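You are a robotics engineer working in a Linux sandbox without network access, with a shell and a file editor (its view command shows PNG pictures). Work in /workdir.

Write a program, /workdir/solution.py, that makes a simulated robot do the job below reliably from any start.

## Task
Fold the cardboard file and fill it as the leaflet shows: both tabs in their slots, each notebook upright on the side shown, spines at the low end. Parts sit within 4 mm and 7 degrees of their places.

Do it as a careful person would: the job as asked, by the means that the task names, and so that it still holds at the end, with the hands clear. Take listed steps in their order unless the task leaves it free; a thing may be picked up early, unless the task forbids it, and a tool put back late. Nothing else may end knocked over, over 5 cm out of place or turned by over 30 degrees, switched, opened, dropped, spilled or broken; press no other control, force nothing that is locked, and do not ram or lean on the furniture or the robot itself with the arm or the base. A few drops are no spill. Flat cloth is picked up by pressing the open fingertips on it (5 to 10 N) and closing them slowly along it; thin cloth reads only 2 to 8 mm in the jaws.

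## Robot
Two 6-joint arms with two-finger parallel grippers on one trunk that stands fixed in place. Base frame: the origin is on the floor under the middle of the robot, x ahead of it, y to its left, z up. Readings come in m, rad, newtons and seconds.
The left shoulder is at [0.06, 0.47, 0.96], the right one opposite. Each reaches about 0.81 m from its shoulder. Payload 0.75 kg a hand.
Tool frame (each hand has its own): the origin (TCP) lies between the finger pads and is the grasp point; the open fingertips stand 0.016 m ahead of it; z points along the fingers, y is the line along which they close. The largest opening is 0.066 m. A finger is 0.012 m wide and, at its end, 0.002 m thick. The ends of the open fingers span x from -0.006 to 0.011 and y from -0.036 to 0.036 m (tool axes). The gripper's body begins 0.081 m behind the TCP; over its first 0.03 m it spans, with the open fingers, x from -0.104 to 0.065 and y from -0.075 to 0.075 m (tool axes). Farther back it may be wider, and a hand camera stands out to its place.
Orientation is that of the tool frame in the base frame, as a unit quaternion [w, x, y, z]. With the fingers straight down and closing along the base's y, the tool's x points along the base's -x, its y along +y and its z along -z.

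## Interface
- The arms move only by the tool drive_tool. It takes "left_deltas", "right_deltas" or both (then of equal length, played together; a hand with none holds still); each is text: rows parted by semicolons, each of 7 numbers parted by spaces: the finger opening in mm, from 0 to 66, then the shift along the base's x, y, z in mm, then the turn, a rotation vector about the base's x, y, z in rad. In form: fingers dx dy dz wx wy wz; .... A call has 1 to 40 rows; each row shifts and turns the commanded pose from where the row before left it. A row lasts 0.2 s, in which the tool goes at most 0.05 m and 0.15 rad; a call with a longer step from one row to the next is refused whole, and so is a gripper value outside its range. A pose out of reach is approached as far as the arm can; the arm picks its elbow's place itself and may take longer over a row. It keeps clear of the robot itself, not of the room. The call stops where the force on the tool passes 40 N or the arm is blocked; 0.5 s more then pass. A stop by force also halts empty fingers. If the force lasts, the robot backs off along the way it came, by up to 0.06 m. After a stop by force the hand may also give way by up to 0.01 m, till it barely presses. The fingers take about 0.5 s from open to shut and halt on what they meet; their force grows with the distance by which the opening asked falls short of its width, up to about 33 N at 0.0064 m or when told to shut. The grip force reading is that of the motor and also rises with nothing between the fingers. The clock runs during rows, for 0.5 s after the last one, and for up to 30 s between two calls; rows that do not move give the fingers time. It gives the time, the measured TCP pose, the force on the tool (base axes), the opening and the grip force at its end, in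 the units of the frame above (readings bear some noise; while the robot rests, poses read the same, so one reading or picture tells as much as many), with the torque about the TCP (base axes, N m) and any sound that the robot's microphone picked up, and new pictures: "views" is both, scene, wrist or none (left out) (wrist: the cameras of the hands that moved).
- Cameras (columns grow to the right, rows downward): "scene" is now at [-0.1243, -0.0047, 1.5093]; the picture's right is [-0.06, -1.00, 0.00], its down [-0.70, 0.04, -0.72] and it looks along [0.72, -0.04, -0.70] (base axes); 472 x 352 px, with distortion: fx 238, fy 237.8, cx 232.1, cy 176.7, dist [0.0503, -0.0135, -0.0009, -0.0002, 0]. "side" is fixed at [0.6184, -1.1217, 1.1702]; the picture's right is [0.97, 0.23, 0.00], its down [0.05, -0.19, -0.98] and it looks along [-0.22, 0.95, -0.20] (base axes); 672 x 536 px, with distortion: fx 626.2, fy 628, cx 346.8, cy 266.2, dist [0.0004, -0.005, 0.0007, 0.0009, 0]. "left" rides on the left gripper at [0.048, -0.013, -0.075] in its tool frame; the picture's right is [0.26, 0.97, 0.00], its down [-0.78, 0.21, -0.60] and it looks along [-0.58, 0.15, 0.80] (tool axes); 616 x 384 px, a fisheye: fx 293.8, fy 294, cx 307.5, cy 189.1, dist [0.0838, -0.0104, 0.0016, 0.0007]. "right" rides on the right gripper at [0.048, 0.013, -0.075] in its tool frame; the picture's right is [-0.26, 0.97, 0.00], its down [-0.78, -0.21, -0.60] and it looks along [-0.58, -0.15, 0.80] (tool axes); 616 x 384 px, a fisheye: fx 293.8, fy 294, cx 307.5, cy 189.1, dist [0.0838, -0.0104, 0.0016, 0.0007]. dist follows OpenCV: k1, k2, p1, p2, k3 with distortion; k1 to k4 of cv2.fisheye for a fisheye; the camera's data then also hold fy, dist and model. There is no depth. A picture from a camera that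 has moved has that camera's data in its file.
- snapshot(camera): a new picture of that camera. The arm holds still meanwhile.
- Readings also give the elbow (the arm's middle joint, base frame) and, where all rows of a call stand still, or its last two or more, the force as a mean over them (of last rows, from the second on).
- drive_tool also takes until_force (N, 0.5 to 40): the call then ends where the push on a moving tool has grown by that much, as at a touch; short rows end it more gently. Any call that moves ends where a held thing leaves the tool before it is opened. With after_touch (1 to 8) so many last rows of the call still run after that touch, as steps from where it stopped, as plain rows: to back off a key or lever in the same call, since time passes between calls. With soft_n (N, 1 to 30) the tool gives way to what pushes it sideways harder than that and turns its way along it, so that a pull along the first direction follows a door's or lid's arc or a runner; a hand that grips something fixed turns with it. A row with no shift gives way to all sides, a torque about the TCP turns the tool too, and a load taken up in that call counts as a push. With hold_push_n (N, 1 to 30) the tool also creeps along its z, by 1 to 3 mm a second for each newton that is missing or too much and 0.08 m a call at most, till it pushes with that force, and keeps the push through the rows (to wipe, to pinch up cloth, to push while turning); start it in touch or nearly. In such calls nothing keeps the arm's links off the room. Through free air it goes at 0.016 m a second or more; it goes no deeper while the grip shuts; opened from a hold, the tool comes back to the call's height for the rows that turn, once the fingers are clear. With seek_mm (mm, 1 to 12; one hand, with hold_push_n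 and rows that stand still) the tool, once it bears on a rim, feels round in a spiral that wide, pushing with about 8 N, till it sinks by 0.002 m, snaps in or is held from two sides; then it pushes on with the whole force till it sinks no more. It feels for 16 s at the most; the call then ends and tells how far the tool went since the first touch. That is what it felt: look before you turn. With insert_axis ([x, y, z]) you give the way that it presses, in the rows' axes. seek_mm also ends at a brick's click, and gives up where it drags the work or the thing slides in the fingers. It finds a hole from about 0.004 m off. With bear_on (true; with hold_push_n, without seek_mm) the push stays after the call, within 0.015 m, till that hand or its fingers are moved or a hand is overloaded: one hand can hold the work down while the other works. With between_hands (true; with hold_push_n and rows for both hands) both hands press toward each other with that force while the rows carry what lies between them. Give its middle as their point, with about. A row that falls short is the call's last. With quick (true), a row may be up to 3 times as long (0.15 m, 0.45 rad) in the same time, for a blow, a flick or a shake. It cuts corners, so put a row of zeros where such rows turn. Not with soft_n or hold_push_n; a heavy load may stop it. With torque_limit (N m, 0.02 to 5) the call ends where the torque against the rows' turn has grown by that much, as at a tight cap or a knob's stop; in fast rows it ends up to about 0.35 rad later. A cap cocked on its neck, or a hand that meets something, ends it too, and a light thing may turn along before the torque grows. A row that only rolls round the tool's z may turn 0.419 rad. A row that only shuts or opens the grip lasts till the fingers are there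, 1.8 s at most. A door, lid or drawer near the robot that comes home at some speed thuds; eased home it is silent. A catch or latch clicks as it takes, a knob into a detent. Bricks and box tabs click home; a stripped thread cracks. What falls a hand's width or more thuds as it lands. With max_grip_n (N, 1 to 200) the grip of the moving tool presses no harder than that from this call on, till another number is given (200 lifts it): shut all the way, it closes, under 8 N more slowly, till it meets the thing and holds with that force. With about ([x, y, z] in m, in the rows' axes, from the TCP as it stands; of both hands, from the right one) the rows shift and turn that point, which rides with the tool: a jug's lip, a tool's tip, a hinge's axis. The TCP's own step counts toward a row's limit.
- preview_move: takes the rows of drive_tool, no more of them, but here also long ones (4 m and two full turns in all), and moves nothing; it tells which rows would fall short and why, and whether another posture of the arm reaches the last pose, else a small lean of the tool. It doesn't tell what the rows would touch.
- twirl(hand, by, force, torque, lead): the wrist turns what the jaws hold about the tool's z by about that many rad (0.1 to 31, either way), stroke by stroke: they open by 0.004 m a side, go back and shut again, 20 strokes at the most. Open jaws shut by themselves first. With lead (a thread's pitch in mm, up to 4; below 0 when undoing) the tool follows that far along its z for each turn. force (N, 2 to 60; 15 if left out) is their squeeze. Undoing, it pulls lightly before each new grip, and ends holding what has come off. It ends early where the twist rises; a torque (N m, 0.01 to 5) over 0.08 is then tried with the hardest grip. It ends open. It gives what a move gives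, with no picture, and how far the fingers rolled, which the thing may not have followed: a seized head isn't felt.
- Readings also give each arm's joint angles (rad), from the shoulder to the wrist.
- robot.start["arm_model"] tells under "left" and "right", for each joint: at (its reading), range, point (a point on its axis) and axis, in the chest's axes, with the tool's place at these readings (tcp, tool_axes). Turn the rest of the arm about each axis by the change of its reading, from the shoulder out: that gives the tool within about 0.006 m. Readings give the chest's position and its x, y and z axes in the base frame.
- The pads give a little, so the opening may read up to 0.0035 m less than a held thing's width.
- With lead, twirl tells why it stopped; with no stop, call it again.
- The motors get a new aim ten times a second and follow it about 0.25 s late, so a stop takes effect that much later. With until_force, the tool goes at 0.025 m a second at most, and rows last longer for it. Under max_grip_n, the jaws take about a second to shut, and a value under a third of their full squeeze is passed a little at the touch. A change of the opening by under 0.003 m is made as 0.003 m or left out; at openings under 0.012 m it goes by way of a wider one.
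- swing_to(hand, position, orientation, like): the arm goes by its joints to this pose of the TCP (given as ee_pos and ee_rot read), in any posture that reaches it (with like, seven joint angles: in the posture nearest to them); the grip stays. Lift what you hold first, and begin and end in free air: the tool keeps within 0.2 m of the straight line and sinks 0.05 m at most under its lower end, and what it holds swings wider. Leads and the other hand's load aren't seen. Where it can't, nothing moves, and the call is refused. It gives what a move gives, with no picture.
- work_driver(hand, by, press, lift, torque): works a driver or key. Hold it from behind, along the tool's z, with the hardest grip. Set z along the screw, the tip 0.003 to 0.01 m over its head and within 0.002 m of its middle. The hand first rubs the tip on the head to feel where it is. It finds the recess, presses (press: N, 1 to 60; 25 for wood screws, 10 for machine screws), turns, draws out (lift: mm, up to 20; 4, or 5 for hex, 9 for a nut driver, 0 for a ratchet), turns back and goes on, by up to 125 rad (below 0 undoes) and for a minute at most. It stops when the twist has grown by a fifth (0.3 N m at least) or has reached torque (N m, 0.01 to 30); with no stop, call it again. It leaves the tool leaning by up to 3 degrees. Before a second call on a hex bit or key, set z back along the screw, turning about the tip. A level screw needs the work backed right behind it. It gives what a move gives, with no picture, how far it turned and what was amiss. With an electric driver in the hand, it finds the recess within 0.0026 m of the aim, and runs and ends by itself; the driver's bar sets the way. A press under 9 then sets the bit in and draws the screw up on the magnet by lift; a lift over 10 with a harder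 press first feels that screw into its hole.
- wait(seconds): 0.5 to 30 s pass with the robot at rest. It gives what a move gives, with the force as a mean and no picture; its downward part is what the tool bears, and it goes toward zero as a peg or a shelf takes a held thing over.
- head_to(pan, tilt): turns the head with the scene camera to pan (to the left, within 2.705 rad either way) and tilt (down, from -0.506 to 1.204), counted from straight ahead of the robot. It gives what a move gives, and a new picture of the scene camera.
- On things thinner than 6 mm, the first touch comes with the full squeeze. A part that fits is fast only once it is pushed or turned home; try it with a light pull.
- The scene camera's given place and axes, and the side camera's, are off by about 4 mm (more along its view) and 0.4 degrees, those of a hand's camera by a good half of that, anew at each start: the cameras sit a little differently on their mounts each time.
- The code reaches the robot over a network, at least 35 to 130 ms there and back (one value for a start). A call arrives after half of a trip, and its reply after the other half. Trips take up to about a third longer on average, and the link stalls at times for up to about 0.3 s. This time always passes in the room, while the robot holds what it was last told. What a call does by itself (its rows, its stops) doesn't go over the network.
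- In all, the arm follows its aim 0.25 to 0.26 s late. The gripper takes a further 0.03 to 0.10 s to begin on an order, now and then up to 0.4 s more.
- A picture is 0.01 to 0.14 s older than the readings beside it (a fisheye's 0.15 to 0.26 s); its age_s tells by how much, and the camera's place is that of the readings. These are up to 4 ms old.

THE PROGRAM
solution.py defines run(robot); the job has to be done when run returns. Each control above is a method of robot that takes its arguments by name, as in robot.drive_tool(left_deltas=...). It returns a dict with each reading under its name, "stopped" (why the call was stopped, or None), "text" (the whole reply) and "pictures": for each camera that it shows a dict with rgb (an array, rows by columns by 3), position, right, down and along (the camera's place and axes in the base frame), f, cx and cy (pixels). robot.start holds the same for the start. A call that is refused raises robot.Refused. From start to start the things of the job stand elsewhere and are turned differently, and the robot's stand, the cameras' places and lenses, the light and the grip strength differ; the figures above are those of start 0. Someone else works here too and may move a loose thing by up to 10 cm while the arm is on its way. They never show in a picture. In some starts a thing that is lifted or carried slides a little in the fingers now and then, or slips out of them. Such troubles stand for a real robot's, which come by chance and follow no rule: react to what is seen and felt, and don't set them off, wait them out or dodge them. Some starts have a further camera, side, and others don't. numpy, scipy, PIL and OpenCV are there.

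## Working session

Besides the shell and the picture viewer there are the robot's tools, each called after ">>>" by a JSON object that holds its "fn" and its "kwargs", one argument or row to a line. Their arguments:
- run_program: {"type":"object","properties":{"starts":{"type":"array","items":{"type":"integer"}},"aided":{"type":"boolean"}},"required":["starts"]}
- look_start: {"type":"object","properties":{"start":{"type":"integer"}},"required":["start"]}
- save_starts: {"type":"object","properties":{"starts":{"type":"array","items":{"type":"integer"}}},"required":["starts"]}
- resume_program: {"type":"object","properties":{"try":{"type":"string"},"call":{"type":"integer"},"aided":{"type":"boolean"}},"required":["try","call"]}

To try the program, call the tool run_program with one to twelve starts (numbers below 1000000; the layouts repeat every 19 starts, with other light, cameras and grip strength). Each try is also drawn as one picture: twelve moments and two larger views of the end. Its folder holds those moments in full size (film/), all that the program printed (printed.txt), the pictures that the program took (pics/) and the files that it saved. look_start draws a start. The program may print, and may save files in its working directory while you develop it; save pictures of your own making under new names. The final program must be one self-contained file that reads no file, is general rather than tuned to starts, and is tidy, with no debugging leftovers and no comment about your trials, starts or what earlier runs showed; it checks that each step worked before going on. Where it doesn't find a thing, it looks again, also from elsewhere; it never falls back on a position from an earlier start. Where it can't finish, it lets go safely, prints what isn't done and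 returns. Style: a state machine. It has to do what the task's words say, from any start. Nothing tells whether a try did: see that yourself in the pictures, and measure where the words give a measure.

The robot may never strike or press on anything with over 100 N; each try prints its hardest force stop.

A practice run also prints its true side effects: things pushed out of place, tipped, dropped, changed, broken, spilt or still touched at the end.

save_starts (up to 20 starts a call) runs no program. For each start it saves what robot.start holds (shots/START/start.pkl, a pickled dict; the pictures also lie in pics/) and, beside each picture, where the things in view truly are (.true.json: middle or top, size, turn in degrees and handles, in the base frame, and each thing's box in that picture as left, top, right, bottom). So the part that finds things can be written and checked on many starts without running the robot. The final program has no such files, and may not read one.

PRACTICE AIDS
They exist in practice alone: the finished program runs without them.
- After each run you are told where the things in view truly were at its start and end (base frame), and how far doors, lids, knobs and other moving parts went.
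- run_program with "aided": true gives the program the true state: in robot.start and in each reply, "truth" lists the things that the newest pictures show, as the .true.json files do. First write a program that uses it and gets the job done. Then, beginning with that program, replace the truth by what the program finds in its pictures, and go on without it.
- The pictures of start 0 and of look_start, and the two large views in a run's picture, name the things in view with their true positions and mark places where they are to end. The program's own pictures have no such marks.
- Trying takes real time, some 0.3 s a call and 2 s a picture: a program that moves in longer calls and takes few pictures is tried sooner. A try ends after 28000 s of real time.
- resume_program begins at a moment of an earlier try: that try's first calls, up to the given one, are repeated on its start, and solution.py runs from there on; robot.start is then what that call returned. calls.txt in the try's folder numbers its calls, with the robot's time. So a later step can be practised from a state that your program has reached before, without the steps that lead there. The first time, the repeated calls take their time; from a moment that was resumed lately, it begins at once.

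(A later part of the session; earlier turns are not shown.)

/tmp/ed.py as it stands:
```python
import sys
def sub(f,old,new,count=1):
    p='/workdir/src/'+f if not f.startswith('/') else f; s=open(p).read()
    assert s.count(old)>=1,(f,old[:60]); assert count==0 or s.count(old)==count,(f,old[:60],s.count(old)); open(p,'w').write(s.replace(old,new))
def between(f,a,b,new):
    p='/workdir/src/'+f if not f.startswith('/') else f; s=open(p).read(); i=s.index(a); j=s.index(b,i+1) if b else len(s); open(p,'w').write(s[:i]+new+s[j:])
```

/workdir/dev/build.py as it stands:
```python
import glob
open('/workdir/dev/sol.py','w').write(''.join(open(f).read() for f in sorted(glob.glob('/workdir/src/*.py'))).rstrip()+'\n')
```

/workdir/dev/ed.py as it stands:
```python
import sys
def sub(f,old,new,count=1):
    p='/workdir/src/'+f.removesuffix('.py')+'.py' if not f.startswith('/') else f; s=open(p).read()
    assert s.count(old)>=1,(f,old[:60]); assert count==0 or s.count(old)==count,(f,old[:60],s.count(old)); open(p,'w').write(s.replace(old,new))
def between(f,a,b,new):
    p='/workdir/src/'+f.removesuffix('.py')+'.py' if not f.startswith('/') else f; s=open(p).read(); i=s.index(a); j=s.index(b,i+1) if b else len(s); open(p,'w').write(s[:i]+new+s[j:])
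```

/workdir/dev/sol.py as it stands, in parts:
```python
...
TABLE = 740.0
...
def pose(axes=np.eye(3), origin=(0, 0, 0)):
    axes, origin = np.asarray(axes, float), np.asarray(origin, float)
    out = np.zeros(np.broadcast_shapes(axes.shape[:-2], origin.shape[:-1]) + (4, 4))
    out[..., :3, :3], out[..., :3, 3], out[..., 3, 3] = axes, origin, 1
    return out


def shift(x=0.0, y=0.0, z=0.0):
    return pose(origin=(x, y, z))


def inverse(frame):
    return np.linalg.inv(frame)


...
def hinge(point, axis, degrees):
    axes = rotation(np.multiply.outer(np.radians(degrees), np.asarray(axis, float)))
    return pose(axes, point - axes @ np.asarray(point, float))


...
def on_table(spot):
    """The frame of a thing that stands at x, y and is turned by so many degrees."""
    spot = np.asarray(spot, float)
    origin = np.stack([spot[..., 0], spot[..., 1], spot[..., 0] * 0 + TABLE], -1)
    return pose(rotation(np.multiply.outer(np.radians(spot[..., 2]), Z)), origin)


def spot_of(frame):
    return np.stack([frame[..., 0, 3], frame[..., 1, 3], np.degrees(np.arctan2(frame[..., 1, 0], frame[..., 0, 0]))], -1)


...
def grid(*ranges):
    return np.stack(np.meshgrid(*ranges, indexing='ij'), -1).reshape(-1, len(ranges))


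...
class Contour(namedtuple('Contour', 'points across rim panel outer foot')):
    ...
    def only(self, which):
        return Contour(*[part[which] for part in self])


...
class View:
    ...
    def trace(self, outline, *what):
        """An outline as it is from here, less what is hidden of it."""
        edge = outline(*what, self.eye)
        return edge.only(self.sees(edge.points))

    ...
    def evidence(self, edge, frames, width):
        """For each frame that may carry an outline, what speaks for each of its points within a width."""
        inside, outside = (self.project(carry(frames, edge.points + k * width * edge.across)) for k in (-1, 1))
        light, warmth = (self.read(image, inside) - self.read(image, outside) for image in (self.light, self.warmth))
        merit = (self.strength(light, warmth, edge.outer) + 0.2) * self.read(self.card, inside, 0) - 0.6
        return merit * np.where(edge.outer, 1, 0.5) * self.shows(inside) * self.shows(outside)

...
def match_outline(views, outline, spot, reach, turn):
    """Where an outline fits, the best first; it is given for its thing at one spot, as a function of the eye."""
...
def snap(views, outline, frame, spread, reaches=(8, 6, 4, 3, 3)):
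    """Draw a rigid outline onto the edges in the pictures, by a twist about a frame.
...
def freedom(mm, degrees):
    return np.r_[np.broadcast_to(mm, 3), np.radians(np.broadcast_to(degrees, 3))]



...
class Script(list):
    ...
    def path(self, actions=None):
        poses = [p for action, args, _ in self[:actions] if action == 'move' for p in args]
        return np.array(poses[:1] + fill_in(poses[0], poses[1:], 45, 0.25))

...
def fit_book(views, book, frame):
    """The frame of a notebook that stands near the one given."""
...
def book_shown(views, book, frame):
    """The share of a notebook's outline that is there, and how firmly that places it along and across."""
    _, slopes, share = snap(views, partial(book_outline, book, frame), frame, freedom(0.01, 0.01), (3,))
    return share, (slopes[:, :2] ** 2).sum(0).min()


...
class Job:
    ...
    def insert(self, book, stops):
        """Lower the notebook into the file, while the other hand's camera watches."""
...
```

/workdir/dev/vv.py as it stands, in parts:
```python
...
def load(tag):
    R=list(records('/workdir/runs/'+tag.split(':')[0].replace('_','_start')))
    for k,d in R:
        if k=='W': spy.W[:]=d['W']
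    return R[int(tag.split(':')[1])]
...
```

```bash
cd /workdir; cat dev/spy.py; cat dev/vv.py; cat dev/g5.py; cat dev/nb.py; cat dev/sm.sh; cat dev/pj.py; grep -n "green" runs/096_start236/out.txt | head -40
```

```text
"""Development harness: logs, marks for resuming, and the true state."""
import sys,pickle,glob,os,time,traceback,json
sys.path.insert(0,'/workdir/dev')
import sol
from sol import *
np.set_printoptions(precision=1,suppress=True,linewidth=200)
AB={'fs':('side',-1),'ss':('side',1),'fsle':('ear',-1,-1),'fste':('ear',-1,1),'ssle':('ear',1,-1),'sste':('ear',1,1),'tow':('outer',1),'twt':('top',1),'tiw':('inner',1),'low':('outer',-1),'lwt':('top',-1),'liw':('inner',-1)}
PIV={k:PANELS[n].point for k,n in AB.items()}; PIV.update(fste=(94,-92.8,1.5),sste=(94,92.8,1.5),fsle=(-94,-61.2,1.5),ssle=(-94,61.2,1.5))
def short(name): return ''.join(w[0] for w in name.replace('cardboard file','').split()) if name.startswith('cardboard file') else None
W=np.eye(4); PLATFORM=TRUNK["platform"]
def true_file(th,old):
    st=np.zeros(15) if old is None else old.copy(); t={short(n):x for n,x in th.items() if short(n) is not None}
    for k,n in AB.items():
        if k in t: st[SLOT[n]]=t[k]['now']
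    A=[];B=[];U=[];V=[]
    for k,x in t.items():
        if k=='': A.append((0,0,1.5)); B.append(x['centre'])
        elif k in AB: M=panel_frame(AB[k],st); U.append(M[:3,:3]@PANELS[AB[k]].axis); V.append(x['axis']); A.append(carry(M,PIV[k])); B.append(x['pivot'])
    if len(A)<2: return st,99,list(AB)
    A=np.array(A); B=1000*np.array(B); a0,b0=A.mean(0),B.mean(0)
    R=Rotation.align_vectors(np.vstack([B-b0,100*np.array(V)]),np.vstack([A-a0,100*np.array(U)]))[0].as_matrix()
    st[:3]=spot_of(W@pose(R,b0-R@a0)); return st,np.degrees(np.arccos(min(1,R[2,2]))),[k for k in AB if k not in t]
def text(st,stale=()):
    a=lambda *ks:'/'.join('%.0f%s'%(st[SLOT[AB[k]]]+0.,'?'*(k in stale)) for k in ks).replace('-0','0')
    return '@%.0f,%.0f,%.0f F %s S %s L %s T %s'%(*st[:3],a('fs','fsle','fste'),a('ss','ssle','sste'),a('low','lwt','liw'),a('tow','twt','tiw'))
class Spy:
    def __init__(s,robot):
        s.r=robot; s.start=robot.start; s.Refused=robot.Refused; s.out=open('out.txt','w',buffering=1); s.truth={t['name']:t for t in robot.start.get('truth',[])}; s.fresh={}; s.notes=[]; s.time=0
    def pr(s,*a): print(*a,file=s.out)
    def __getattr__(s,name):
        def call(**kw):
            try: r=getattr(s.r,name)(**kw)
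            except s.Refused as e: s.notes.append('REFUSED %s %s'%(name,str(e)[:90])); raise
            s.time=r.get('time_s',s.time)
            if name in('snapshot','head_to') or kw.get('views'): t={t['name']:t for t in r.get('truth',[])}; s.truth.update(t); s.fresh.update(t)
            for l in r['text'].split('\n'):
                if l.startswith('heard'): s.notes.append(l[7:])
                elif 'left the tool' in l: s.notes.append('slip')
                elif l.startswith('stopped'):
                    s.notes.append('STOP '+l.split(':')[1].split('(')[0].strip()[:50])
                    if name=='swing_to': s.notes.append(l+str(np.round(kw['like'],2).tolist())+str(r[kw['hand']+'_joint angles'])+str(r[kw['hand']+'_ft_force']))
                elif 'short' in l and not l.startswith('stops so') and name=='drive_tool': s.notes.append('SHORT '+l[:100])
            return r
        return call
def pack(v): return dict(lens={k:x for k,x in v.lens.items() if k!='rgb'},png=cv2.imencode('.png',v.rgb)[1],place=v.place)
def unpack(d,side='left'): return View({**d['lens'],'rgb':cv2.imdecode(d['png'],1)},d['place'],free_of_fingers(side) if side else None)
KEPT=[0]
def keep(kind,**d):
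    with open('data%s.pkl'%(KEPT[0]//25 or ''),'ab') as f: pickle.dump((kind,d),f)
    KEPT[0]+=1
def records(run):
    for i in range(20):
        p=run+'/data%s.pkl'%(i or '')
        if not os.path.exists(p): return
        with open(p,'rb') as f:
            while True:
                try: yield pickle.load(f)
                except EOFError: break
START=int(os.getcwd().split('start')[-1]) if 'start' in os.getcwd() else None
def true_book(truth,b):
    t=truth[b.name+' notebook']; return W@on_table((*1000*np.array(t['centre'][:2]),t['yaw']))@shift(z=1000*t['centre'][2]-b.size[2]/2-TABLE),t['tilt']
def ints(v): return ','.join('%.0f'%(x+0.) for x in v).replace('-0','0')
def tenths(v): return ','.join('%.1f'%x for x in v)
_call=Arm.call; JOB=[None]; SHOOT=[]
def traced(arm,control,**kw):
    _call(arm,control,**kw); j=JOB[0]
    if j is not None and j.state is not None:
        r=arm.reply; d=dict(n=arm.robot.r._n,side=arm.side,control=control,doing=j.doing,state=j.state,target=arm.target,tip=arm.tip,goal=arm.goal,joints=arm.joints,opening=arm.opening,width=arm.width,force=arm.read('ft_force'),grip=arm.read('grasp_force'),push=arm.push,stopped=r['stopped'],rows=kw.get(arm.side+'_deltas','').count(';')+1,bias=arm.bias,errors=arm.reach.errors,fn=[f.name for f in traceback.extract_stack(limit=6)[:-1] if f.name not in('drive','play','perform')][-2:])
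        if control!='swing_to' and any(j.doing.startswith(x) for x in SHOOT) and arm.tip[2,3]<TABLE+130:
            p=arm.robot.r.snapshot(camera=arm.side); d['view']=pack(View(p['pictures'][arm.side],arm.camera(arm.joints))); d['true']=true_file({t['name']:t for t in p.get('truth',[])},j.true)
        with open('trace.pkl','ab') as f: pickle.dump(d,f)
Arm.call=traced
class SpyEyes(Eyes):
    def scene(s,*head):
        v=super().scene(*head)
        if head: keep('scene',view=pack(v),head=head,truth=list(s.robot.truth.values()))
        return v
    def look_from(s,arm,places):
        views=Eyes.look_from(arm,places); s.views+=views; return views
    def find_file(s,arm,guesses,creases,boxes=(),earlier=()):
        s.views=[]; j=s.job; s.robot.fresh={}; st=None; t0=time.process_time()
        try: st=super().find_file(arm,guesses,creases,boxes,earlier); return st
        finally:
            doing=j.doing; j.note_truth(st,len(s.views),bool(boxes))
            keep('file',views=[pack(v) for v in s.views],side=arm.side,before=j.state,expected=j.expected,guesses=guesses,creases=creases,boxes=s.in_the_way(arm,boxes),true=j.true,found=st,doing=doing,truth=dict(s.robot.truth))
    def find_book(s,arm,book,frame,fit=fit_book):
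        s.views=[]; r=s.robot; r.fresh={}; F=None; j=s.job; boxes=s.room.hiding(book)+arm.partner.boxes(arm.partner.target)
        try: F,V=super().find_book(arm,book,frame,fit); return F,V
        finally:
            keep('book',views=[pack(v) for v in s.views],side=arm.side,book=book.name,frame=frame,held=fit is not fit_book,tip=arm.partner.target,read=arm.partner.tip,boxes=boxes,found=F,state=j.state,truth=dict(r.truth),arm=arm.partner.boxes(arm.partner.target),filed={n:s.room.things[n] for n in j.filed})
            if book.name+' notebook' in r.fresh:
                T,tilt=true_book(r.fresh,book); m=shift(z=book.size[2]/2); j.true=true_file(r.truth,j.true)[0]; P=inverse(on_table(j.true[:3])@book.place)@T
                txt='   %s %s%d true%s tilt %.1f'%(book.name,'held' if fit is not fit_book else arm.side[0],len(s.views),' @'+tenths(P[:3,3])+' yaw %.1f'%spot_of(P)[2] if abs(P[:2,3]).max()<250 and arm.side=='left' else '',tilt)
                if F is not None: txt+=' err '+tenths((inverse(T@m)@F@m)[:3,3])+' yaw %.1f seen %s'%(spot_of(inverse(T)@F)[2],tenths(np.degrees(untwist(inverse(on_table(spot_of(F)))@F)[3:5])))
            else: txt='   %s unseen'%book.name
            r.pr(txt,'FAILED'*(F is None),' '.join(r.notes)); r.notes.clear()
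    def still_there(s,view,outline,frame):
        ok=Eyes.still_there(view,outline,frame); j=s.job; what=outline.args
        keep('hover',view=pack(view),side=j.working.side,what=what if outline.func is contour else (what[0].name,what[1]),boxes=view.boxes,state=j.state,true=true_file(s.robot.truth,j.true)[0],truth=dict(s.robot.truth),doing=j.doing,ok=ok)
        if not ok: s.robot.notes.append('MOVED?')
        return ok
class Logged(Job):
    true=None; doing='begin'; stop_at=None; force={}
    def __init__(s,robot):
        super().__init__(robot); s.eyes=SpyEyes(robot,s.room); s.eyes.job=s; s.eyes.views=[]
    def calibrate(s):
        if s.robot.truth:
            W[:]=HERE; W[:]=on_table(s.state[:3])@inverse(on_table(true_file(s.robot.truth,None)[0][:3])); keep('W',W=W.copy())
        return super().calibrate()
    def choose_way(s,step):
        s.doing=step.name; w=super().choose_way(step)
        if step.name in s.force: order=s.force[step.name]; n=len(step.moves(s.state)); w=w//n*n+order[(s.tries[step.name]-1)%len(order)]
        s.doing='%s:%s(%.2f)'%(step.name.replace('the ',''),w if isinstance(step,Fold) else '%s,%s,%d'%s.planner.ways_to_load(step)[w],s.planner.ease(step,s.state,s.state[None,:3])[w,0]); return w
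    def slide(s,arm,script):
        s.doing='slide %s %s'%(arm.side[0],ints(spot_of(on_table(s.state[:3])@script.carried[-1]))); return super().slide(arm,script)
    def adjust(s,book):
        s.doing='adjust '+book.name; return super().adjust(book)
    def decide(s):
        nxt=super().decide()
        if s.stop_at and s.stop_at(s,nxt): return None
        return nxt
    def recover(s,trouble): s.robot.notes.append('RECOVER(%s)'%str(trouble)[:60]); return super().recover(trouble)
    def note_truth(s,st=None,n=0,brief=False):
        r=s.robot; t=''
        if r.truth:
            s.true,tilt,stale=true_file(r.fresh,s.true); t=text(s.true,stale)+(' TILT %.0f'%tilt if tilt>1.5 else '')
            if st is None: t+=' LOST'
            else:
                d=st-s.true; d[:3]=spot_way(s.true[:3],st[:3].copy()); bad=['%s%+.0f'%(k,d[SLOT[x]]) for k,x in AB.items() if abs(d[SLOT[x]])>(4 if x[0] in('side','outer') else 9) and k not in stale]
                t+=' e%.0f'%np.hypot(*d[:2])*int(np.hypot(*d[:2])>2.5)+' yaw%+.0f'%d[2]*int(abs(d[2])>1.5)+(' !'+','.join(bad) if bad else '')+' v%d'%n*(n>2)
            if st is not None and (brief or s.filed):
                e='(file err %s%s)'%(tenths(spot_of(inverse(on_table(s.true[:3]))@on_table(st[:3]))),' v%d'%n*(n>2)); t+=' '+e
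                if brief: r.notes.append(e); return
        elif st is not None: t=text(st)
        r.pr('%4d %-28s %s %s'%(r.r._n,s.doing,t,' '.join(r.notes))); r.notes.clear(); s.doing='(look)'
def launch(robot,cls,**attrs):
    spy=Spy(robot); t=time.time(); pickle.dump(dict(spy.start),open('start.pkl','wb')); job=JOB[0]=cls(spy)
    for k,v in attrs.items(): setattr(cls,k,staticmethod(v) if callable(v) else v)
    try: job.run(job.survey)
    except Exception: spy.pr(traceback.format_exc()[-900:])
    spy.pr('END',job.doing,' '.join(spy.notes),'sim %.0f real %.0f cpu %.0f'%(spy.time,time.time()-t,time.process_time()))
"""python3 dev/vv.py tag[/view]...: crops with the true (file) or expected (book) outline"""
from ds import *
import spy
def crop(v,P,size=240,sc=1.5):
    c=np.clip(np.median(P,0).astype(int)-size//2,0,(616-size,384-size)); return cv2.resize(v.rgb[c[1]:c[1]+size,c[0]:c[0]+size],None,fx=sc,fy=sc,interpolation=cv2.INTER_CUBIC),lambda P:(P-c+.5)*sc-.5
def overlay(v,w,e,t,P=None):
    m,pk=w.find_edges(e,3); Q=v.project(e.points); im,f=crop(v,Q if P is None else P)
    for (x,y),g,n in zip(f(Q),(pk>.25)&(abs(m)<1.6),np.isnan(pk)):
        if not n: cv2.circle(im,(int(round(x)),int(round(y))),1,(0,0,255) if g else (255,0,255),-1)
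    return caption(im,t)
def load(tag):
    R=list(records('/workdir/runs/'+tag.split(':')[0].replace('_','_start')))
    for k,d in R:
        if k=='W': spy.W[:]=d['W']
    return R[int(tag.split(':')[1])]
if __name__=='__main__':
    ims=[]
    for a in sys.argv[1:]:
        tag,*which=a.rstrip('f').split('/'); k,d=load(tag)
        for i,p in enumerate(d['views'] if 'views' in d else [d['view']]):
            if which and str(i) not in which[0]: continue
            v=unpack(p,d['side'])
            if k=='book' and not a.endswith('f'):
                b=[x for x in BOOKS if x.name==d['book']][0]; T=d['found'] if d['found'] is not None else true_book(d['truth'],b)[0]; w=book_view(v,b,d['boxes']); e=w.trace(book_outline,b,T); P=v.project(carry(T,outline_of(b.size)))
            else:
                st=d['true'] if 'true' in d else true_file(d['truth'],d['state'])[0]; boxes=d['boxes']
                if k=='book': b=[x for x in BOOKS if x.name==d['book']][0]; boxes=[*d['filed'].values(),*d['arm'],standing(d['frame'],b.size)]
                w=v.balance(st[:2]).but(boxes=boxes); e=w.trace(contour,st); P=None
            ims.append(overlay(v,w,e,a[4:],P))
    sheet(ims,4)
from ds import *
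run,a,b=sys.argv[1],int(sys.argv[2]),int(sys.argv[3]); F=None
with open('/workdir/runs/'+run.replace('_','_start')+'/trace.pkl','rb') as f:
    while True:
        try: d=pickle.load(f)
        except Exception: break
        if a<=d['n']<=b and d['side']=='right':
            if F is None: F=on_table(d['state'][:3]); R0=None
            T=inverse(F)@d['tip']; G=inverse(F)@d['target']
            if R0 is None: R0=G
            print(d['n'],'/'.join(d['fn']),d['rows'],'T',tenths(G[:3,3]),'tip',tenths(T[:3,3]),'rot',tenths(np.degrees(turn_between(G,T))),'w%.0f'%d['width'],'F',ints(np.array(d['force'])@F[:3,:3]))
from bk import *
from multiprocessing import Pool
def one(x):
    t,d=x; b=d['b']; V=[unpack(p,d['side']) for p in d['views']]; T=d['T']; m=shift(z=b.size[2]/2*(not d['held'])); t0=time.time()
    F=(fit_held_book if d['held'] else fit_book)([book_view(v,b,d['boxes']) for v in V],b,d['frame'])
    W=[book_view(v,b,d['boxes']) for v in V]; _,sl,share=snap(W,partial(book_outline,b,F),F,freedom(0.01,0.01),(3,))
    return t,d['side'][0]+b.name[0]+'-H'[d['held']],d['tilt'],untwist(inverse(T@m)@F@m)*(1,1,1,57.3,57.3,57.3),share,(sl[:,:2]**2).sum(0),time.time()-t0,len(V)
if __name__=='__main__':
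    for a in sys.argv[2:]: exec(a,vars(sol))
    R=Pool(2).map(one,[x for x in books(sys.argv[1]) if x[1]['views']],1); np.set_printoptions(precision=1)
    for k in sorted({r[1] for r in R}):
        a=np.array([r[3] for r in R if r[1]==k and r[2]<1.5]); print(k,len(a),'med',np.median(a,0),'p80',np.percentile(abs(a),80,0))
    print('time',np.mean([r[6] for r in R]).round(1),'share',np.percentile([100*r[4] for r in R],(0,5,20,50)))
    for r in R:
        if np.hypot(*r[3][:2])>3 or r[4]<.65 or r[5].min()<15: print(r[0],r[1],r[2],r[3],'%.2f'%r[4],r[5],r[7])
for r in "$@"; do for d in runs/${r}*; do echo "== $d"; grep -E "RECOVER|STOP|SHORT|MOVED|REFUSED|slip|TILT|^   (orange|green)|orange:|green:|END|Error" $d/out.txt | sed -E 's/ F [0-9?\/-]+ S [0-9?\/-]+ L [0-9?\/-]+ T [0-9?\/-]+//; s/ +/ /g; s/ seen [-0-9.,]+//; s/np.int64//; s/ tilt 0.0//; s/ true//' | cut -c1-170; done; done
from tr import *
import types
def job_at(run,n):
    path='/workdir/runs/'+run.replace('_','_start'); j=Job(types.SimpleNamespace(start=pickle.load(open(path+'/start.pkl','rb'))))
    views=[]
    for k,d in records(path):
        if k!='scene': break
        views.append(unpack(d['view'],None).balance(np.array([450,150])))
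    j.eyes.scene=lambda *a: views.pop(0); j.eyes.survey(False)
    for d in trace(run):
        if d['n']>n: break
        arm=getattr(j,d['side']); arm.reach=Reach(d['side'],d['errors']); j.believe(d['state'])
    j.left.goal=j.right.goal=PARKED
    return j
if __name__=='__main__':
    j=job_at('092_247',660); P=j.planner; st=j.state; print(st,j.room.rack,j.room.leaflet)
    spots=np.vstack([st[:3],SPOTS[j.room.holds(shape_of(st),SPOTS)]]); t=time.time(); m=P.rank_spots([BOOKS[0]],st,spots); print(len(spots),time.time()-t,(m>0).sum(),np.sort(m)[::-1][[0,5,20,100]]*100)
    for i in np.argsort(-m)[:200:10]: print(spots[i],'%.2f'%m[i],P.slide(st,spots[i]) is not None,end='; ')
37:   green r2 true tilt 0.0 err -1.3,0.1,-1.4 yaw 0.0 seen -0.1,-0.1  
38: 878 green:(60, 3),(0, 212),2(0.39) @337,-0,-1 F 91/89/89 S 91/89/89 L 90/86/94 T 90/95/85 (file err -0.8,1.1,-0.2) slip RECOVER(the green notebook slipped from the fingers)
40:   green r4 true tilt 5.0 FAILED 
41: 901 (look)                       @337,-0,-1 F 91/89/89 S 91/89/89 L 90/86/94 T 90/95/85 (file err -0.3,0.9,-0.0) RECOVER(the green notebook is not where it should be)
43:   green r4 true tilt 5.0 FAILED 
44: 923 (look)                       @337,-0,-1 F 91/89/89 S 91/89/89 L 90/86/94 T 90/95/85 (file err -0.3,0.7,-0.2) RECOVER(the green notebook is not where it should be)
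46:   green r4 true tilt 5.0 FAILED 
47: 947 (look)                       @337,-0,-1 F 91/89/89 S 91/89/89 L 90/86/94 T 90/95/85 (file err -0.3,0.7,-0.2) RECOVER(the green notebook is not where it should be)
49:   green r4 true tilt 5.0 FAILED 
50: 971 (look)                       @337,-0,-1 F 91/89/89 S 91/89/89 L 90/86/94 T 90/95/85 (file err 0.3,1.1,0.1) RECOVER(the green notebook is not where it should be)
52:   green r4 true tilt 5.0 FAILED 
53: 995 (look)                       @337,-0,-1 F 91/89/89 S 91/89/89 L 90/86/94 T 90/95/85 (file err -0.8,1.3,-0.3) RECOVER(the green notebook is not where it should be)
```

```bash
cd /workdir; python3 dev/g5.py 096_236 848 882; python3 dev/vv.py 096_236:76 096_236:79; python3 - <<'E'
import sys; sys.path.insert(0,'dev')
from vv import *
for i in (72,73,74,75,76,79):
    k,d=load('096_236:%d'%i)
    t=d['truth'].get('green notebook'); print(i,k,t, d['truth'].get('rack') or [n for n in d['truth'] if 'file' not in n], d.get('frame',np.eye(4))[:3,3])
E
```

```text
857 travel/swing 1 T 196.5,-195.7,284.6 tip 196.9,-196.2,286.0 rot 0.0,-0.0,-0.2 w66 F -8,-7,-4
858 look/grip 1 T 196.5,-195.7,284.6 tip 197.2,-195.2,286.6 rot -0.3,-0.2,0.4 w66 F -5,-4,-1
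859 travel/swing 1 T 293.2,-317.4,279.8 tip 293.2,-317.5,281.7 rot -0.2,-0.3,0.0 w66 F -14,-2,-5
860 look/grip 1 T 293.2,-317.4,279.8 tip 293.5,-317.6,282.0 rot -0.1,-0.3,0.1 w66 F -10,-2,-4
861 travel/swing 1 T 305.9,-194.7,280.0 tip 307.6,-194.7,275.5 rot -0.0,0.4,0.3 w66 F 11,2,1
862 look/grip 1 T 305.9,-194.7,280.0 tip 307.5,-194.6,275.6 rot 0.1,0.4,0.2 w66 F 10,3,0
863 take/grip 1 T 305.9,-194.7,280.0 tip 307.6,-194.7,275.0 rot 0.4,0.5,-0.2 w44 F 11,3,0
864 take/move 14 T 342.9,-141.3,197.6 tip 343.5,-141.2,200.4 rot 0.1,-0.2,-0.1 w44 F -11,-5,1
865 take/grip 1 T 342.9,-141.3,197.6 tip 343.9,-140.9,200.6 rot 0.2,-0.3,-0.1 w24 F -7,-4,1
866 reach/move 2 T 343.4,-141.2,208.4 tip 342.9,-141.3,202.0 rot -0.6,0.4,0.0 w24 F 0,0,-9
867 reach/move 19 T 280.9,-231.7,208.2 tip 280.5,-231.2,201.1 rot -0.2,0.6,0.3 w24 F 11,4,-8
868 reach/move 1 T 280.9,-231.7,208.2 tip 280.4,-231.5,201.1 rot -0.2,0.6,0.3 w24 F 11,2,-8
869 reach/move 12 T 280.8,-231.8,276.2 tip 281.8,-231.3,238.6 rot 0.5,-0.9,0.1 w0 F 1,1,1
870 leave/grip 1 T 281.8,-231.3,238.6 tip 281.7,-231.4,238.2 rot -0.0,0.1,-0.0 w36 F 0,0,0
871 leave/move 9 T 281.8,-231.3,289.6 tip 280.4,-231.3,273.3 rot -0.7,1.6,0.4 w36 F 0,0,-5
872 leave/grip 1 T 281.8,-231.3,289.6 tip 280.3,-231.1,275.1 rot -0.6,1.4,0.4 w66 F 3,1,-2
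873 park/swing 1 T 273.3,-199.7,511.4 tip 273.1,-198.1,510.8 rot 0.1,0.3,0.2 w66 F -1,0,-4
874 park/swing 1 T 108.8,-465.4,357.4 tip 110.3,-465.9,355.0 rot -0.2,0.4,-0.0 w66 F 8,1,3
72 book {'name': 'green notebook', 'centre': [0.676, -0.147, 0.855], 'size': [0.155, 0.024, 0.21], 'yaw': 55.0, 'tilt': 0, 'foot_top_z': [0.75, 0.96]} ['orange notebook', 'green notebook', 'notebook rack', 'blue cloth'] [ 678.3 -140.3  750. ]
73 hover {'name': 'green notebook', 'centre': [0.676, -0.147, 0.855], 'size': [0.155, 0.024, 0.21], 'yaw': 55.0, 'tilt': 0, 'foot_top_z': [0.75, 0.96]} ['orange notebook', 'green notebook', 'notebook rack', 'blue cloth'] [0. 0. 0.]
74 file {'name': 'green notebook', 'centre': [0.603, -0.247, 0.852], 'size': [0.155, 0.024, 0.21], 'yaw': 54.0, 'tilt': 5, 'foot_top_z': [0.74, 0.963]} ['orange notebook', 'green notebook', 'notebook rack', 'blue cloth'] [0. 0. 0.]
75 book {'name': 'green notebook', 'centre': [0.603, -0.247, 0.852], 'size': [0.155, 0.024, 0.21], 'yaw': 54.0, 'tilt': 5, 'foot_top_z': [0.74, 0.963]} ['orange notebook', 'green notebook', 'notebook rack', 'blue cloth'] [336.  -13.8 743. ]
76 book {'name': 'green notebook', 'centre': [0.603, -0.247, 0.852], 'size': [0.155, 0.024, 0.21], 'yaw': 54.0, 'tilt': 5, 'foot_top_z': [0.74, 0.963]} ['orange notebook', 'green notebook', 'notebook rack', 'blue cloth'] [ 592.2 -245.6  750. ]
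79 book {'name': 'green notebook', 'centre': [0.603, -0.247, 0.852], 'size': [0.155, 0.024, 0.21], 'yaw': 54.0, 'tilt': 5, 'foot_top_z': [0.74, 0.963]} ['orange notebook', 'green notebook', 'notebook rack', 'blue cloth'] [ 592.2 -245.6  750. ]
```

View /workdir/dev/a.png

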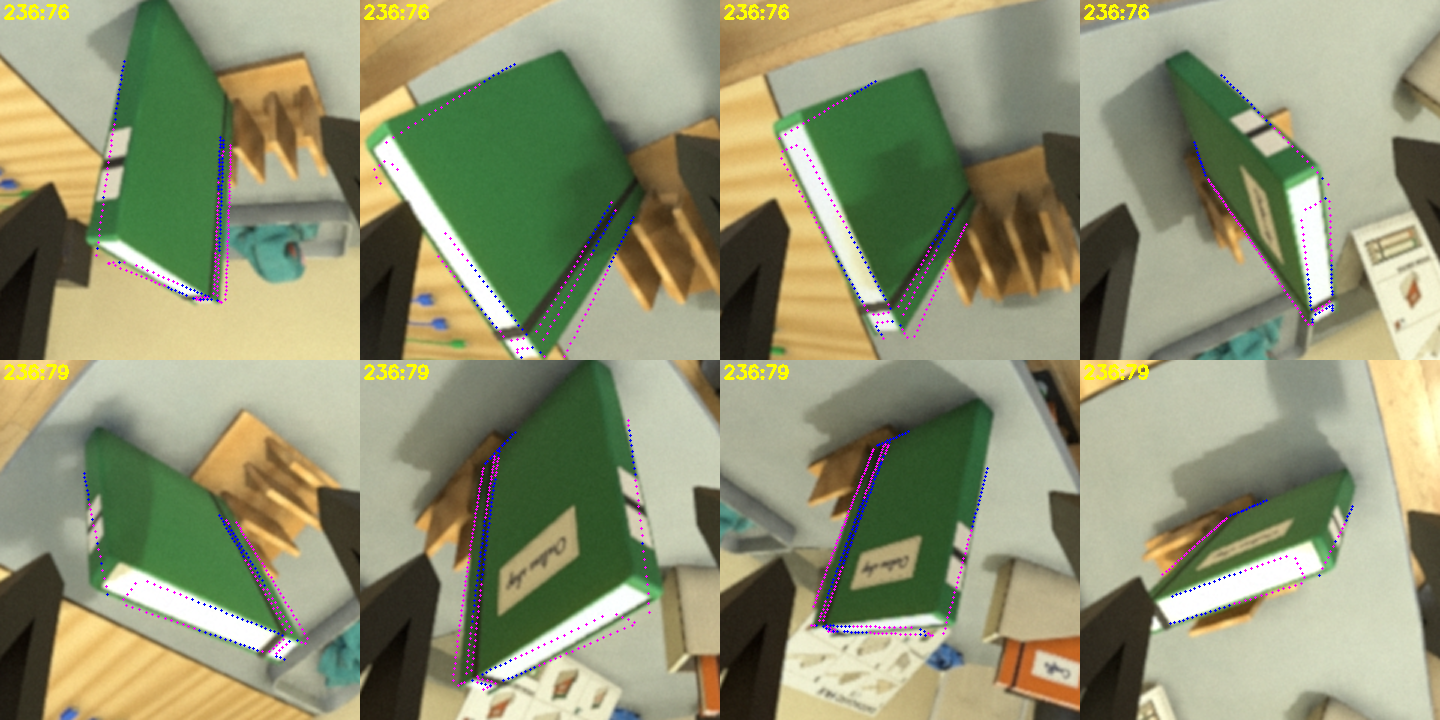

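```bash
cd /workdir; grep -l "slipped from" runs/*/out.txt; for d in $(grep -l "slipped from" runs/*/out.txt); do echo == $d; grep -A4 -B1 "slipped from" $d | cut -c1-220; done; echo; grep -c "held" runs/0[89]*/out.txt | tr '\n' ' '; cat dev/ds.py dev/bk.py
```

```text
runs/083_start213/out.txt
runs/091_start243/out.txt
runs/096_start236/out.txt
== runs/083_start213/out.txt
   green r2 true tilt 2.0 err 0.4,2.6,-3.7 yaw 0.3 seen 0.1,-1.6  
 179 green:((60,3),(185,148),0)(0.32) slip RECOVER(the green notebook slipped from the fingers)
   orange l2 true @0.2,5.2,-0.5 yaw 1.1 tilt 0.0 err 1.6,-4.1,0.3 yaw 0.1 seen -1.8,-1.0  
   green r2 true tilt 2.0 err 0.6,1.9,-4.7 yaw 0.3 seen 0.1,-1.9  
   green held2 true @-185.8,11.6,150.0 yaw 0.1 tilt 1.0 err -6.8,-2.8,-2.5 yaw -2.6 seen -1.1,7.3  
   green held4 true @7.0,1.3,115.0 yaw 2.1 tilt 6.0 FAILED 
== runs/091_start243/out.txt
 972 green:(30, 5),(0, 212),0(0.69) @278,21,80 F 91/89/89 S 91/89/89 L 90/82/97 T 90/88/92 LOST STOP the arm was blocked; the commanded pose is now the stopped (left hand): the arm was blocked; the commanded pose is now 
 990 (look)                       @225,22,92 F 63/88/88 S 68/88/88 L 89/85/94 T 88/88/92 TILT 63 LOST RECOVER(the left arm was stopped on its way) RECOVER(the green notebook slipped from the fingers)
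1004 (look)                       @225,22,92 F 63/88/88 S 68/88/88 L 89/85/94 T 88/88/92 TILT 63 LOST RECOVER(the file is not where it should be)
1016 (look)                       @225,22,92 F 63/88/88 S 68/88/88 L 89/85/94 T 88/88/92 TILT 63 LOST RECOVER(the file is not where it should be)
1030 (look)                       @225,22,92 F 63/88/88 S 68/88/88 L 89/85/94 T 88/88/92 TILT 63 LOST RECOVER(the file is not where it should be)
1042 (look)                       @225,22,92 F 63/88/88 S 68/88/88 L 89/85/94 T 88/88/92 TILT 63 LOST RECOVER(the file is not where it should be)
== runs/096_start236/out.txt
   green r2 true tilt 0.0 err -1.3,0.1,-1.4 yaw 0.0 seen -0.1,-0.1  
 878 green:(60, 3),(0, 212),2(0.39) @337,-0,-1 F 91/89/89 S 91/89/89 L 90/86/94 T 90/95/85 (file err -0.8,1.1,-0.2) slip RECOVER(the green notebook slipped from the fingers)
   orange l2 true @0.2,1.1,-0.5 yaw 0.4 tilt 0.0 err 0.5,0.4,0.3 yaw -0.2 seen -0.0,0.0  
   green r4 true tilt 5.0 FAILED 
 901 (look)                       @337,-0,-1 F 91/89/89 S 91/89/89 L 90/86/94 T 90/95/85 (file err -0.3,0.9,-0.0) RECOVER(the green notebook is not where it should be)
   orange l2 true @0.2,1.1,-0.5 yaw 0.4 tilt 0.0 err 0.7,-0.2,-0.3 yaw -0.4 seen 0.0,0.0  

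runs/080_start13/out.txt:0 runs/080_start17/out.txt:0 runs/080_start2/out.txt:0 runs/080_start4/out.txt:0 runs/081_start17/out.txt:0 runs/081_start2/out.txt:0 runs/081_start4/out.txt:0 runs/081_start8/out.txt:0 runs/082_start118/out.txt:0 runs/082_start121/out.txt:0 runs/082_start124/out.txt:0 runs/082_start132/out.txt:0 runs/083_start213/out.txt:6 runs/083_start214/out.txt:8 runs/083_start217/out.txt:6 runs/083_start224/out.txt:8 runs/084_start217/out.txt:0 runs/085_start217/out.txt:0 runs/086_start213/out.txt:0 runs/086_start214/out.txt:0 runs/088_start228/out.txt:0 runs/088_start230/out.txt:2 runs/088_start232/out.txt:6 runs/088_start241/out.txt:4 runs/089_start228/out.txt:0 runs/089_start230/out.txt:0 runs/090_start228/out.txt:0 runs/091_start213/out.txt:2 runs/091_start243/out.txt:6 runs/091_start244/out.txt:3 runs/091_start247/out.txt:3 runs/092_start213/out.txt:4 runs/092_start244/out.txt:0 runs/092_start247/out.txt:0 runs/092_start250/out.txt:4 runs/094_start244/out.txt:0 runs/094_start247/out.txt:4 runs/094_start248/out.txt:6 runs/094_start256/out.txt:4 runs/095_start211/out.txt:4 runs/095_start233/out.txt:4 runs/095_start234/out.txt:4 runs/095_start235/out.txt:4 runs/096_start236/out.txt:2 runs/096_start238/out.txt:0 runs/096_start239/out.txt:4 runs/096_start240/out.txt:4 import sys; sys.path.insert(0,'/workdir/dev')
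from spy import *
def dataset(kind,runs='0[6-9][0-9]_*'):
    for run in sorted(glob.glob('/workdir/runs/'+runs)):
        if os.path.exists(run+'/data.pkl'):
            for i,(k,d) in enumerate(records(run)):
                if k==kind: yield os.path.basename(run).replace('start','')+':%d'%i,d
def item(tag):
    r,i=tag.split(':'); return list(records('/workdir/runs/'+r.replace('_','_start')))[int(i)][1]
def sheet(ims,cols,sc=1,name='a'):
    ims=[cv2.resize(np.ascontiguousarray(i[...,::-1]),None,fx=sc,fy=sc,interpolation=cv2.INTER_AREA if sc<1 else cv2.INTER_CUBIC) for i in ims]
    while len(ims)%cols: ims.append(ims[0]*0)
    cv2.imwrite('/workdir/dev/%s.png'%name,np.vstack([np.hstack(ims[i:i+cols]) for i in range(0,len(ims),cols)]))
def caption(im,t): im=np.ascontiguousarray(im).copy(); cv2.putText(im,t,(3,18),0,0.6,(255,255,0),2); return im
def dots(im,q,c):
    for x,y in np.round(q).astype(int):
        if 0<=x<im.shape[1] and 0<=y<im.shape[0]: im[y,x]=c
    return im
def grey(a,lo,hi): return np.repeat((np.clip((a-lo)/(hi-lo),0,1)*255).astype(np.uint8)[...,None],3,2)
if __name__=='__main__':
    for kind in ('scene','file','hover','books'):
        c=Counter(t.split(':')[0].split('_')[1] for t,d in dataset(kind)); print(kind,sum(c.values()),dict(c))
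    F=list(dataset('file')); rng=np.random.default_rng(1); ims=[]; seen=set()
    for i in rng.permutation(len(F)):
        t,d=F[i]; s=t.split(':')[0].split('_')[1]
        if s not in seen and d['true'][3]>40: seen.add(s); ims.append(caption(unpack(d['views'][0],d['side']).rgb,t+' '+d['doing']))
    sheet(ims[:12],3,0.75)
from ds import *
import spy
def books(runs='08[3-9]_*'):
    for run in sorted(glob.glob('/workdir/runs/'+runs)):
        for i,(k,d) in enumerate(records(run)):
            if k=='W': spy.W[:]=d['W']
            if k=='book':
                b=[x for x in BOOKS if x.name==d['book']][0]; d['b']=b; d['T'],d['tilt']=true_book(d['truth'],b); yield os.path.basename(run).replace('start','')+':%d'%i,d
if __name__=='__main__':
    for t,d in books('083_start2[12][47]'):
        if d['side']=='left' and d['read'][2,3]<1120 and np.linalg.norm(d['read'][:2,3]-d['T'][:2,3])<60:
            P=inverse(on_table(d['state'][:3])@d['b'].place); bottom=lambda tip:(tip@inverse(book_hold(d['b'],0,0)))
            hold=inverse(on_table(spot_of(d['T']))@shift(z=d['T'][2,3]-TABLE))@d['tip']; hold0=inverse(pose(d['tip'][:3,:3].T@on_table(d['state'][:3])[:3,:3]))
            low=lambda tip:(P@tip@inverse(d['tip'])@pose(origin=d['tip'][:3,3]-155*Z))[:3,3]
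            print(t,'H' if d['held'] else ' ','true',(P@d['T'])[:3,3],'cmd',(P@d['tip'])[:3,3],'read',(P@d['read'])[:3,3],'read low',low(d['read']),'true-readlow',((P@d['T'])[:3,3]-low(d['read']))[:2])
```

```bash
cd /workdir; cp -r src dev/src_096; cat > dev/edit.py <<'E'
from ed import *
between('68_survey','def fit_book(','def book_shown(','''def fit_book(views, book, frame):
    """The frame of a notebook that stands near the one given: upright, unless it is clearly seen to be askew."""
    spot, lift, middle = spot_of(frame), shift(z=frame[2, 3] - TABLE), shift(z=book.size[2] / 2)
    matched = match_outline(views, partial(book_outline, book, on_table(spot) @ lift), spot, 32, 12)[0]
    fits = [snap(views, partial(book_outline, book, start), start @ middle, freedom((6, 6, 0.3), (0.1, 0.1, 4)))
            for start in on_table(np.array([spot, matched])) @ lift]
    upright = max(fits, key=lambda fit: len(fit[1]))[0] @ inverse(middle)
    share = book_shown(views, book, upright)[0]
    if share > 0.75:
        return upright
    starts = [fit_held_book(views, book, upright @ hinge((0, 0, book.size[2]), X, lean)) for lean in (0, -5, 5, -10, 10)]
    fits = [snap(views, partial(book_outline, book, start), start @ middle, freedom(6, 4)) for start in starts]
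    askew, _, better = max(fits, key=lambda fit: len(fit[1]))
    return askew @ inverse(middle) if better > max(share + 0.15, 0.7) else upright


def fit_held_book(views, book, frame):
    """The same for a notebook that may have sunk in the fingers, or turned in them."""
    grip = shift(z=book.size[2] - book.depth)
    slips = pose(origin=grid(np.arange(-20, 21, 4), np.arange(-4, 5, 4), np.arange(-20, 9, 4)))
    slips = (frame @ grip @ slips[:, None] @ hinge((0, 0, 0), Y, np.arange(-20, 21, 2))).reshape(-1, 4, 4) @ inverse(frame @ grip)
    merit = sum(view.evidence(view.trace(book_outline, book, frame).only(slice(None, None, 2)), slips, 3.5).sum(1) for view in views)
    frame = slips[merit.argmax()] @ frame
    return snap(views, partial(book_outline, book, frame), frame @ grip, freedom((6, 3, 4), (0.5, 4, 0.7)))[0] @ inverse(grip)


''')
E
python3 dev/edit.py && python3 dev/build.py && timeout 570 python3 dev/nb.py '096_start236'
```

```text
lo- 9 med [ 0.5  0.4 -0.1 -0.   0.  -0.3] p80 [0.7 0.6 0.3 0.  0.  0.4]
loH 2 med [ 1.  -1.3 -1.1 -0.2  0.1 -0.7] p80 [1.4 1.7 1.3 0.3 0.1 1. ]
rg- 1 med [-1.3  0.1 -1.4 -0.1 -0.1  0. ] p80 [1.3 0.1 1.4 0.1 0.1 0. ]
ro- 1 med [-1.5  0.2 -1.1 -0.  -0.   0.1] p80 [1.5 0.2 1.1 0.  0.  0.1]
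time 3.8 share [25.6 26.6 69.1 91.2]
096_236:79 rg- 5 [ 6.8 -2.2  2.9 -0.  -0.  -8.4] 0.26 [29.2 78.1] 4
096_236:82 rg- 5 [20.8 -0.2  2.4  0.  -0.   0.5] 0.27 [20.  98.3] 4
096_236:88 rg- 5 [-15.   -3.    2.8   0.1   0.    1.9] 0.34 [ 17.6 151.5] 4
```

```bash
cd /workdir; cat > dev/edit.py <<'E'
from ed import *
between('68_survey','def fit_book(','def fit_held_book(','''def fit_book(views, book, frame):
    """The frame of a notebook that stands near the one given: upright, unless it is clearly seen to stand otherwise."""
    def fit(stance, spread):
        matched = match_outline(views, partial(book_outline, book, on_table(spot) @ stance), spot, 32, 12)[0]
        return [snap(views, partial(book_outline, book, start), start @ middle, spread) for start in on_table([spot, matched]) @ stance]

    spot, middle = spot_of(frame), shift(z=book.size[2] / 2)
    upright, _, share = max(fit(shift(z=frame[2, 3] - TABLE), freedom((6, 6, 0.3), (0.1, 0.1, 4))), key=lambda fit: len(fit[1]))
    if share < 0.75:
        stances = [shift(z=10), *[hinge((np.sign(pitch) * book.size[0] / 2, 0, 0), Y, pitch) for pitch in (0, -4, 4, -9, 9)]]
        askew, _, better = max((one for stance in stances for one in fit(stance, freedom(6, 4))), key=lambda fit: len(fit[1]))
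        if better > max(share + 0.15, 0.7):
            return askew @ inverse(middle)
    return upright @ inverse(middle)


''')
E
python3 dev/edit.py && python3 dev/build.py && sed -i 's/ or r\[5\].min()<15:/ or r[5].min()<15 or r[2]>1.5 or abs(r[3][3:5]).max()>1 and r[1][2]=="-":/' dev/nb.py && timeout 570 python3 dev/nb.py '09[4-6]_*'
```

```text
lg- 20 med [ 0.1  0.4 -0.5 -0.   0.  -0.2] p80 [0.7 1.  0.8 0.  0.1 0.7]
lgH 19 med [-0.9  0.1 -0.5 -0.2  0.3 -0.4] p80 [1.3 1.  0.8 0.6 0.6 0.6]
lo- 49 med [ 0.2  0.5  0.1 -0.   0.  -0.1] p80 [0.7 0.9 0.3 0.  0.  0.5]
loH 20 med [-0.6  0.2 -0.6 -0.2  0.3 -0.4] p80 [1.3 1.  0.8 0.5 0.5 0.8]
rg- 15 med [-0.4 -0.1 -0.7  0.   0.   0. ] p80 [1.2 0.6 1.  0.1 0.1 0.5]
ro- 18 med [-0.  -0.5  0.1 -0.   0.  -0.3] p80 [181.3  29.2   0.6   0.1   0.   35.7]
time 2.4 share [ 5.7 56.3 79.1 91.9]
094_244:63 ro- 0 [174.2 -59.7   0.6   0.   -0.  -33. ] 0.18 [13.1 42.6] 4
094_244:65 ro- 0 [181.4 -30.5   0.5   0.    0.  -37.6] 0.12 [40.9 24.3] 4
094_244:67 ro- 0 [209.2 -27.2   0.5  -0.   -0.  -42.7] 0.06 [12.5  9.3] 4
094_244:69 ro- 0 [181.2 -67.1   0.5   0.   -0.  -33. ] 0.24 [12.9 73.7] 4
094_244:71 ro- 0 [219.1 -27.1   0.5   0.    0.  -38. ] 0.08 [23.3 29.3] 4
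094_244:73 ro- 0 [186.2 -58.2   0.5  -0.   -0.  -54.3] 0.10 [31.7 13.2] 4
094_248:81 lgH 2 [ 2.7  2.6 -0.8  1.6 -0.7 -0.2] 0.99 [265.  126.3] 2
095_234:78 lo- 0 [ 1.1  0.5  0.2 -0.  -0.   0.3] 0.62 [ 18.8 306.4] 4
096_236:76 rg- 5 [-0.8 -0.6 -3.5  0.  -4.9  0.3] 0.86 [187.1 253.7] 4
096_236:79 rg- 5 [-0.7 -0.2 -3.1  0.2 -5.1  0.3] 0.72 [ 92.7 293.9] 4
096_236:82 rg- 5 [20.8 -0.2  2.4  0.  -0.   0.5] 0.27 [20.  98.3] 4
096_236:85 rg- 5 [-1.4 -0.3 -2.7  0.1 -5.   0.5] 0.74 [ 77.9 323.8] 4
096_236:88 rg- 5 [-1.1 -0.4 -3.1  0.  -5.   0.4] 0.70 [ 66.4 274.9] 4
096_239:59 ro- 0 [-1.  -0.1  0.1 -0.  -0.   0.2] 0.54 [ 86.7 251.2] 4
```

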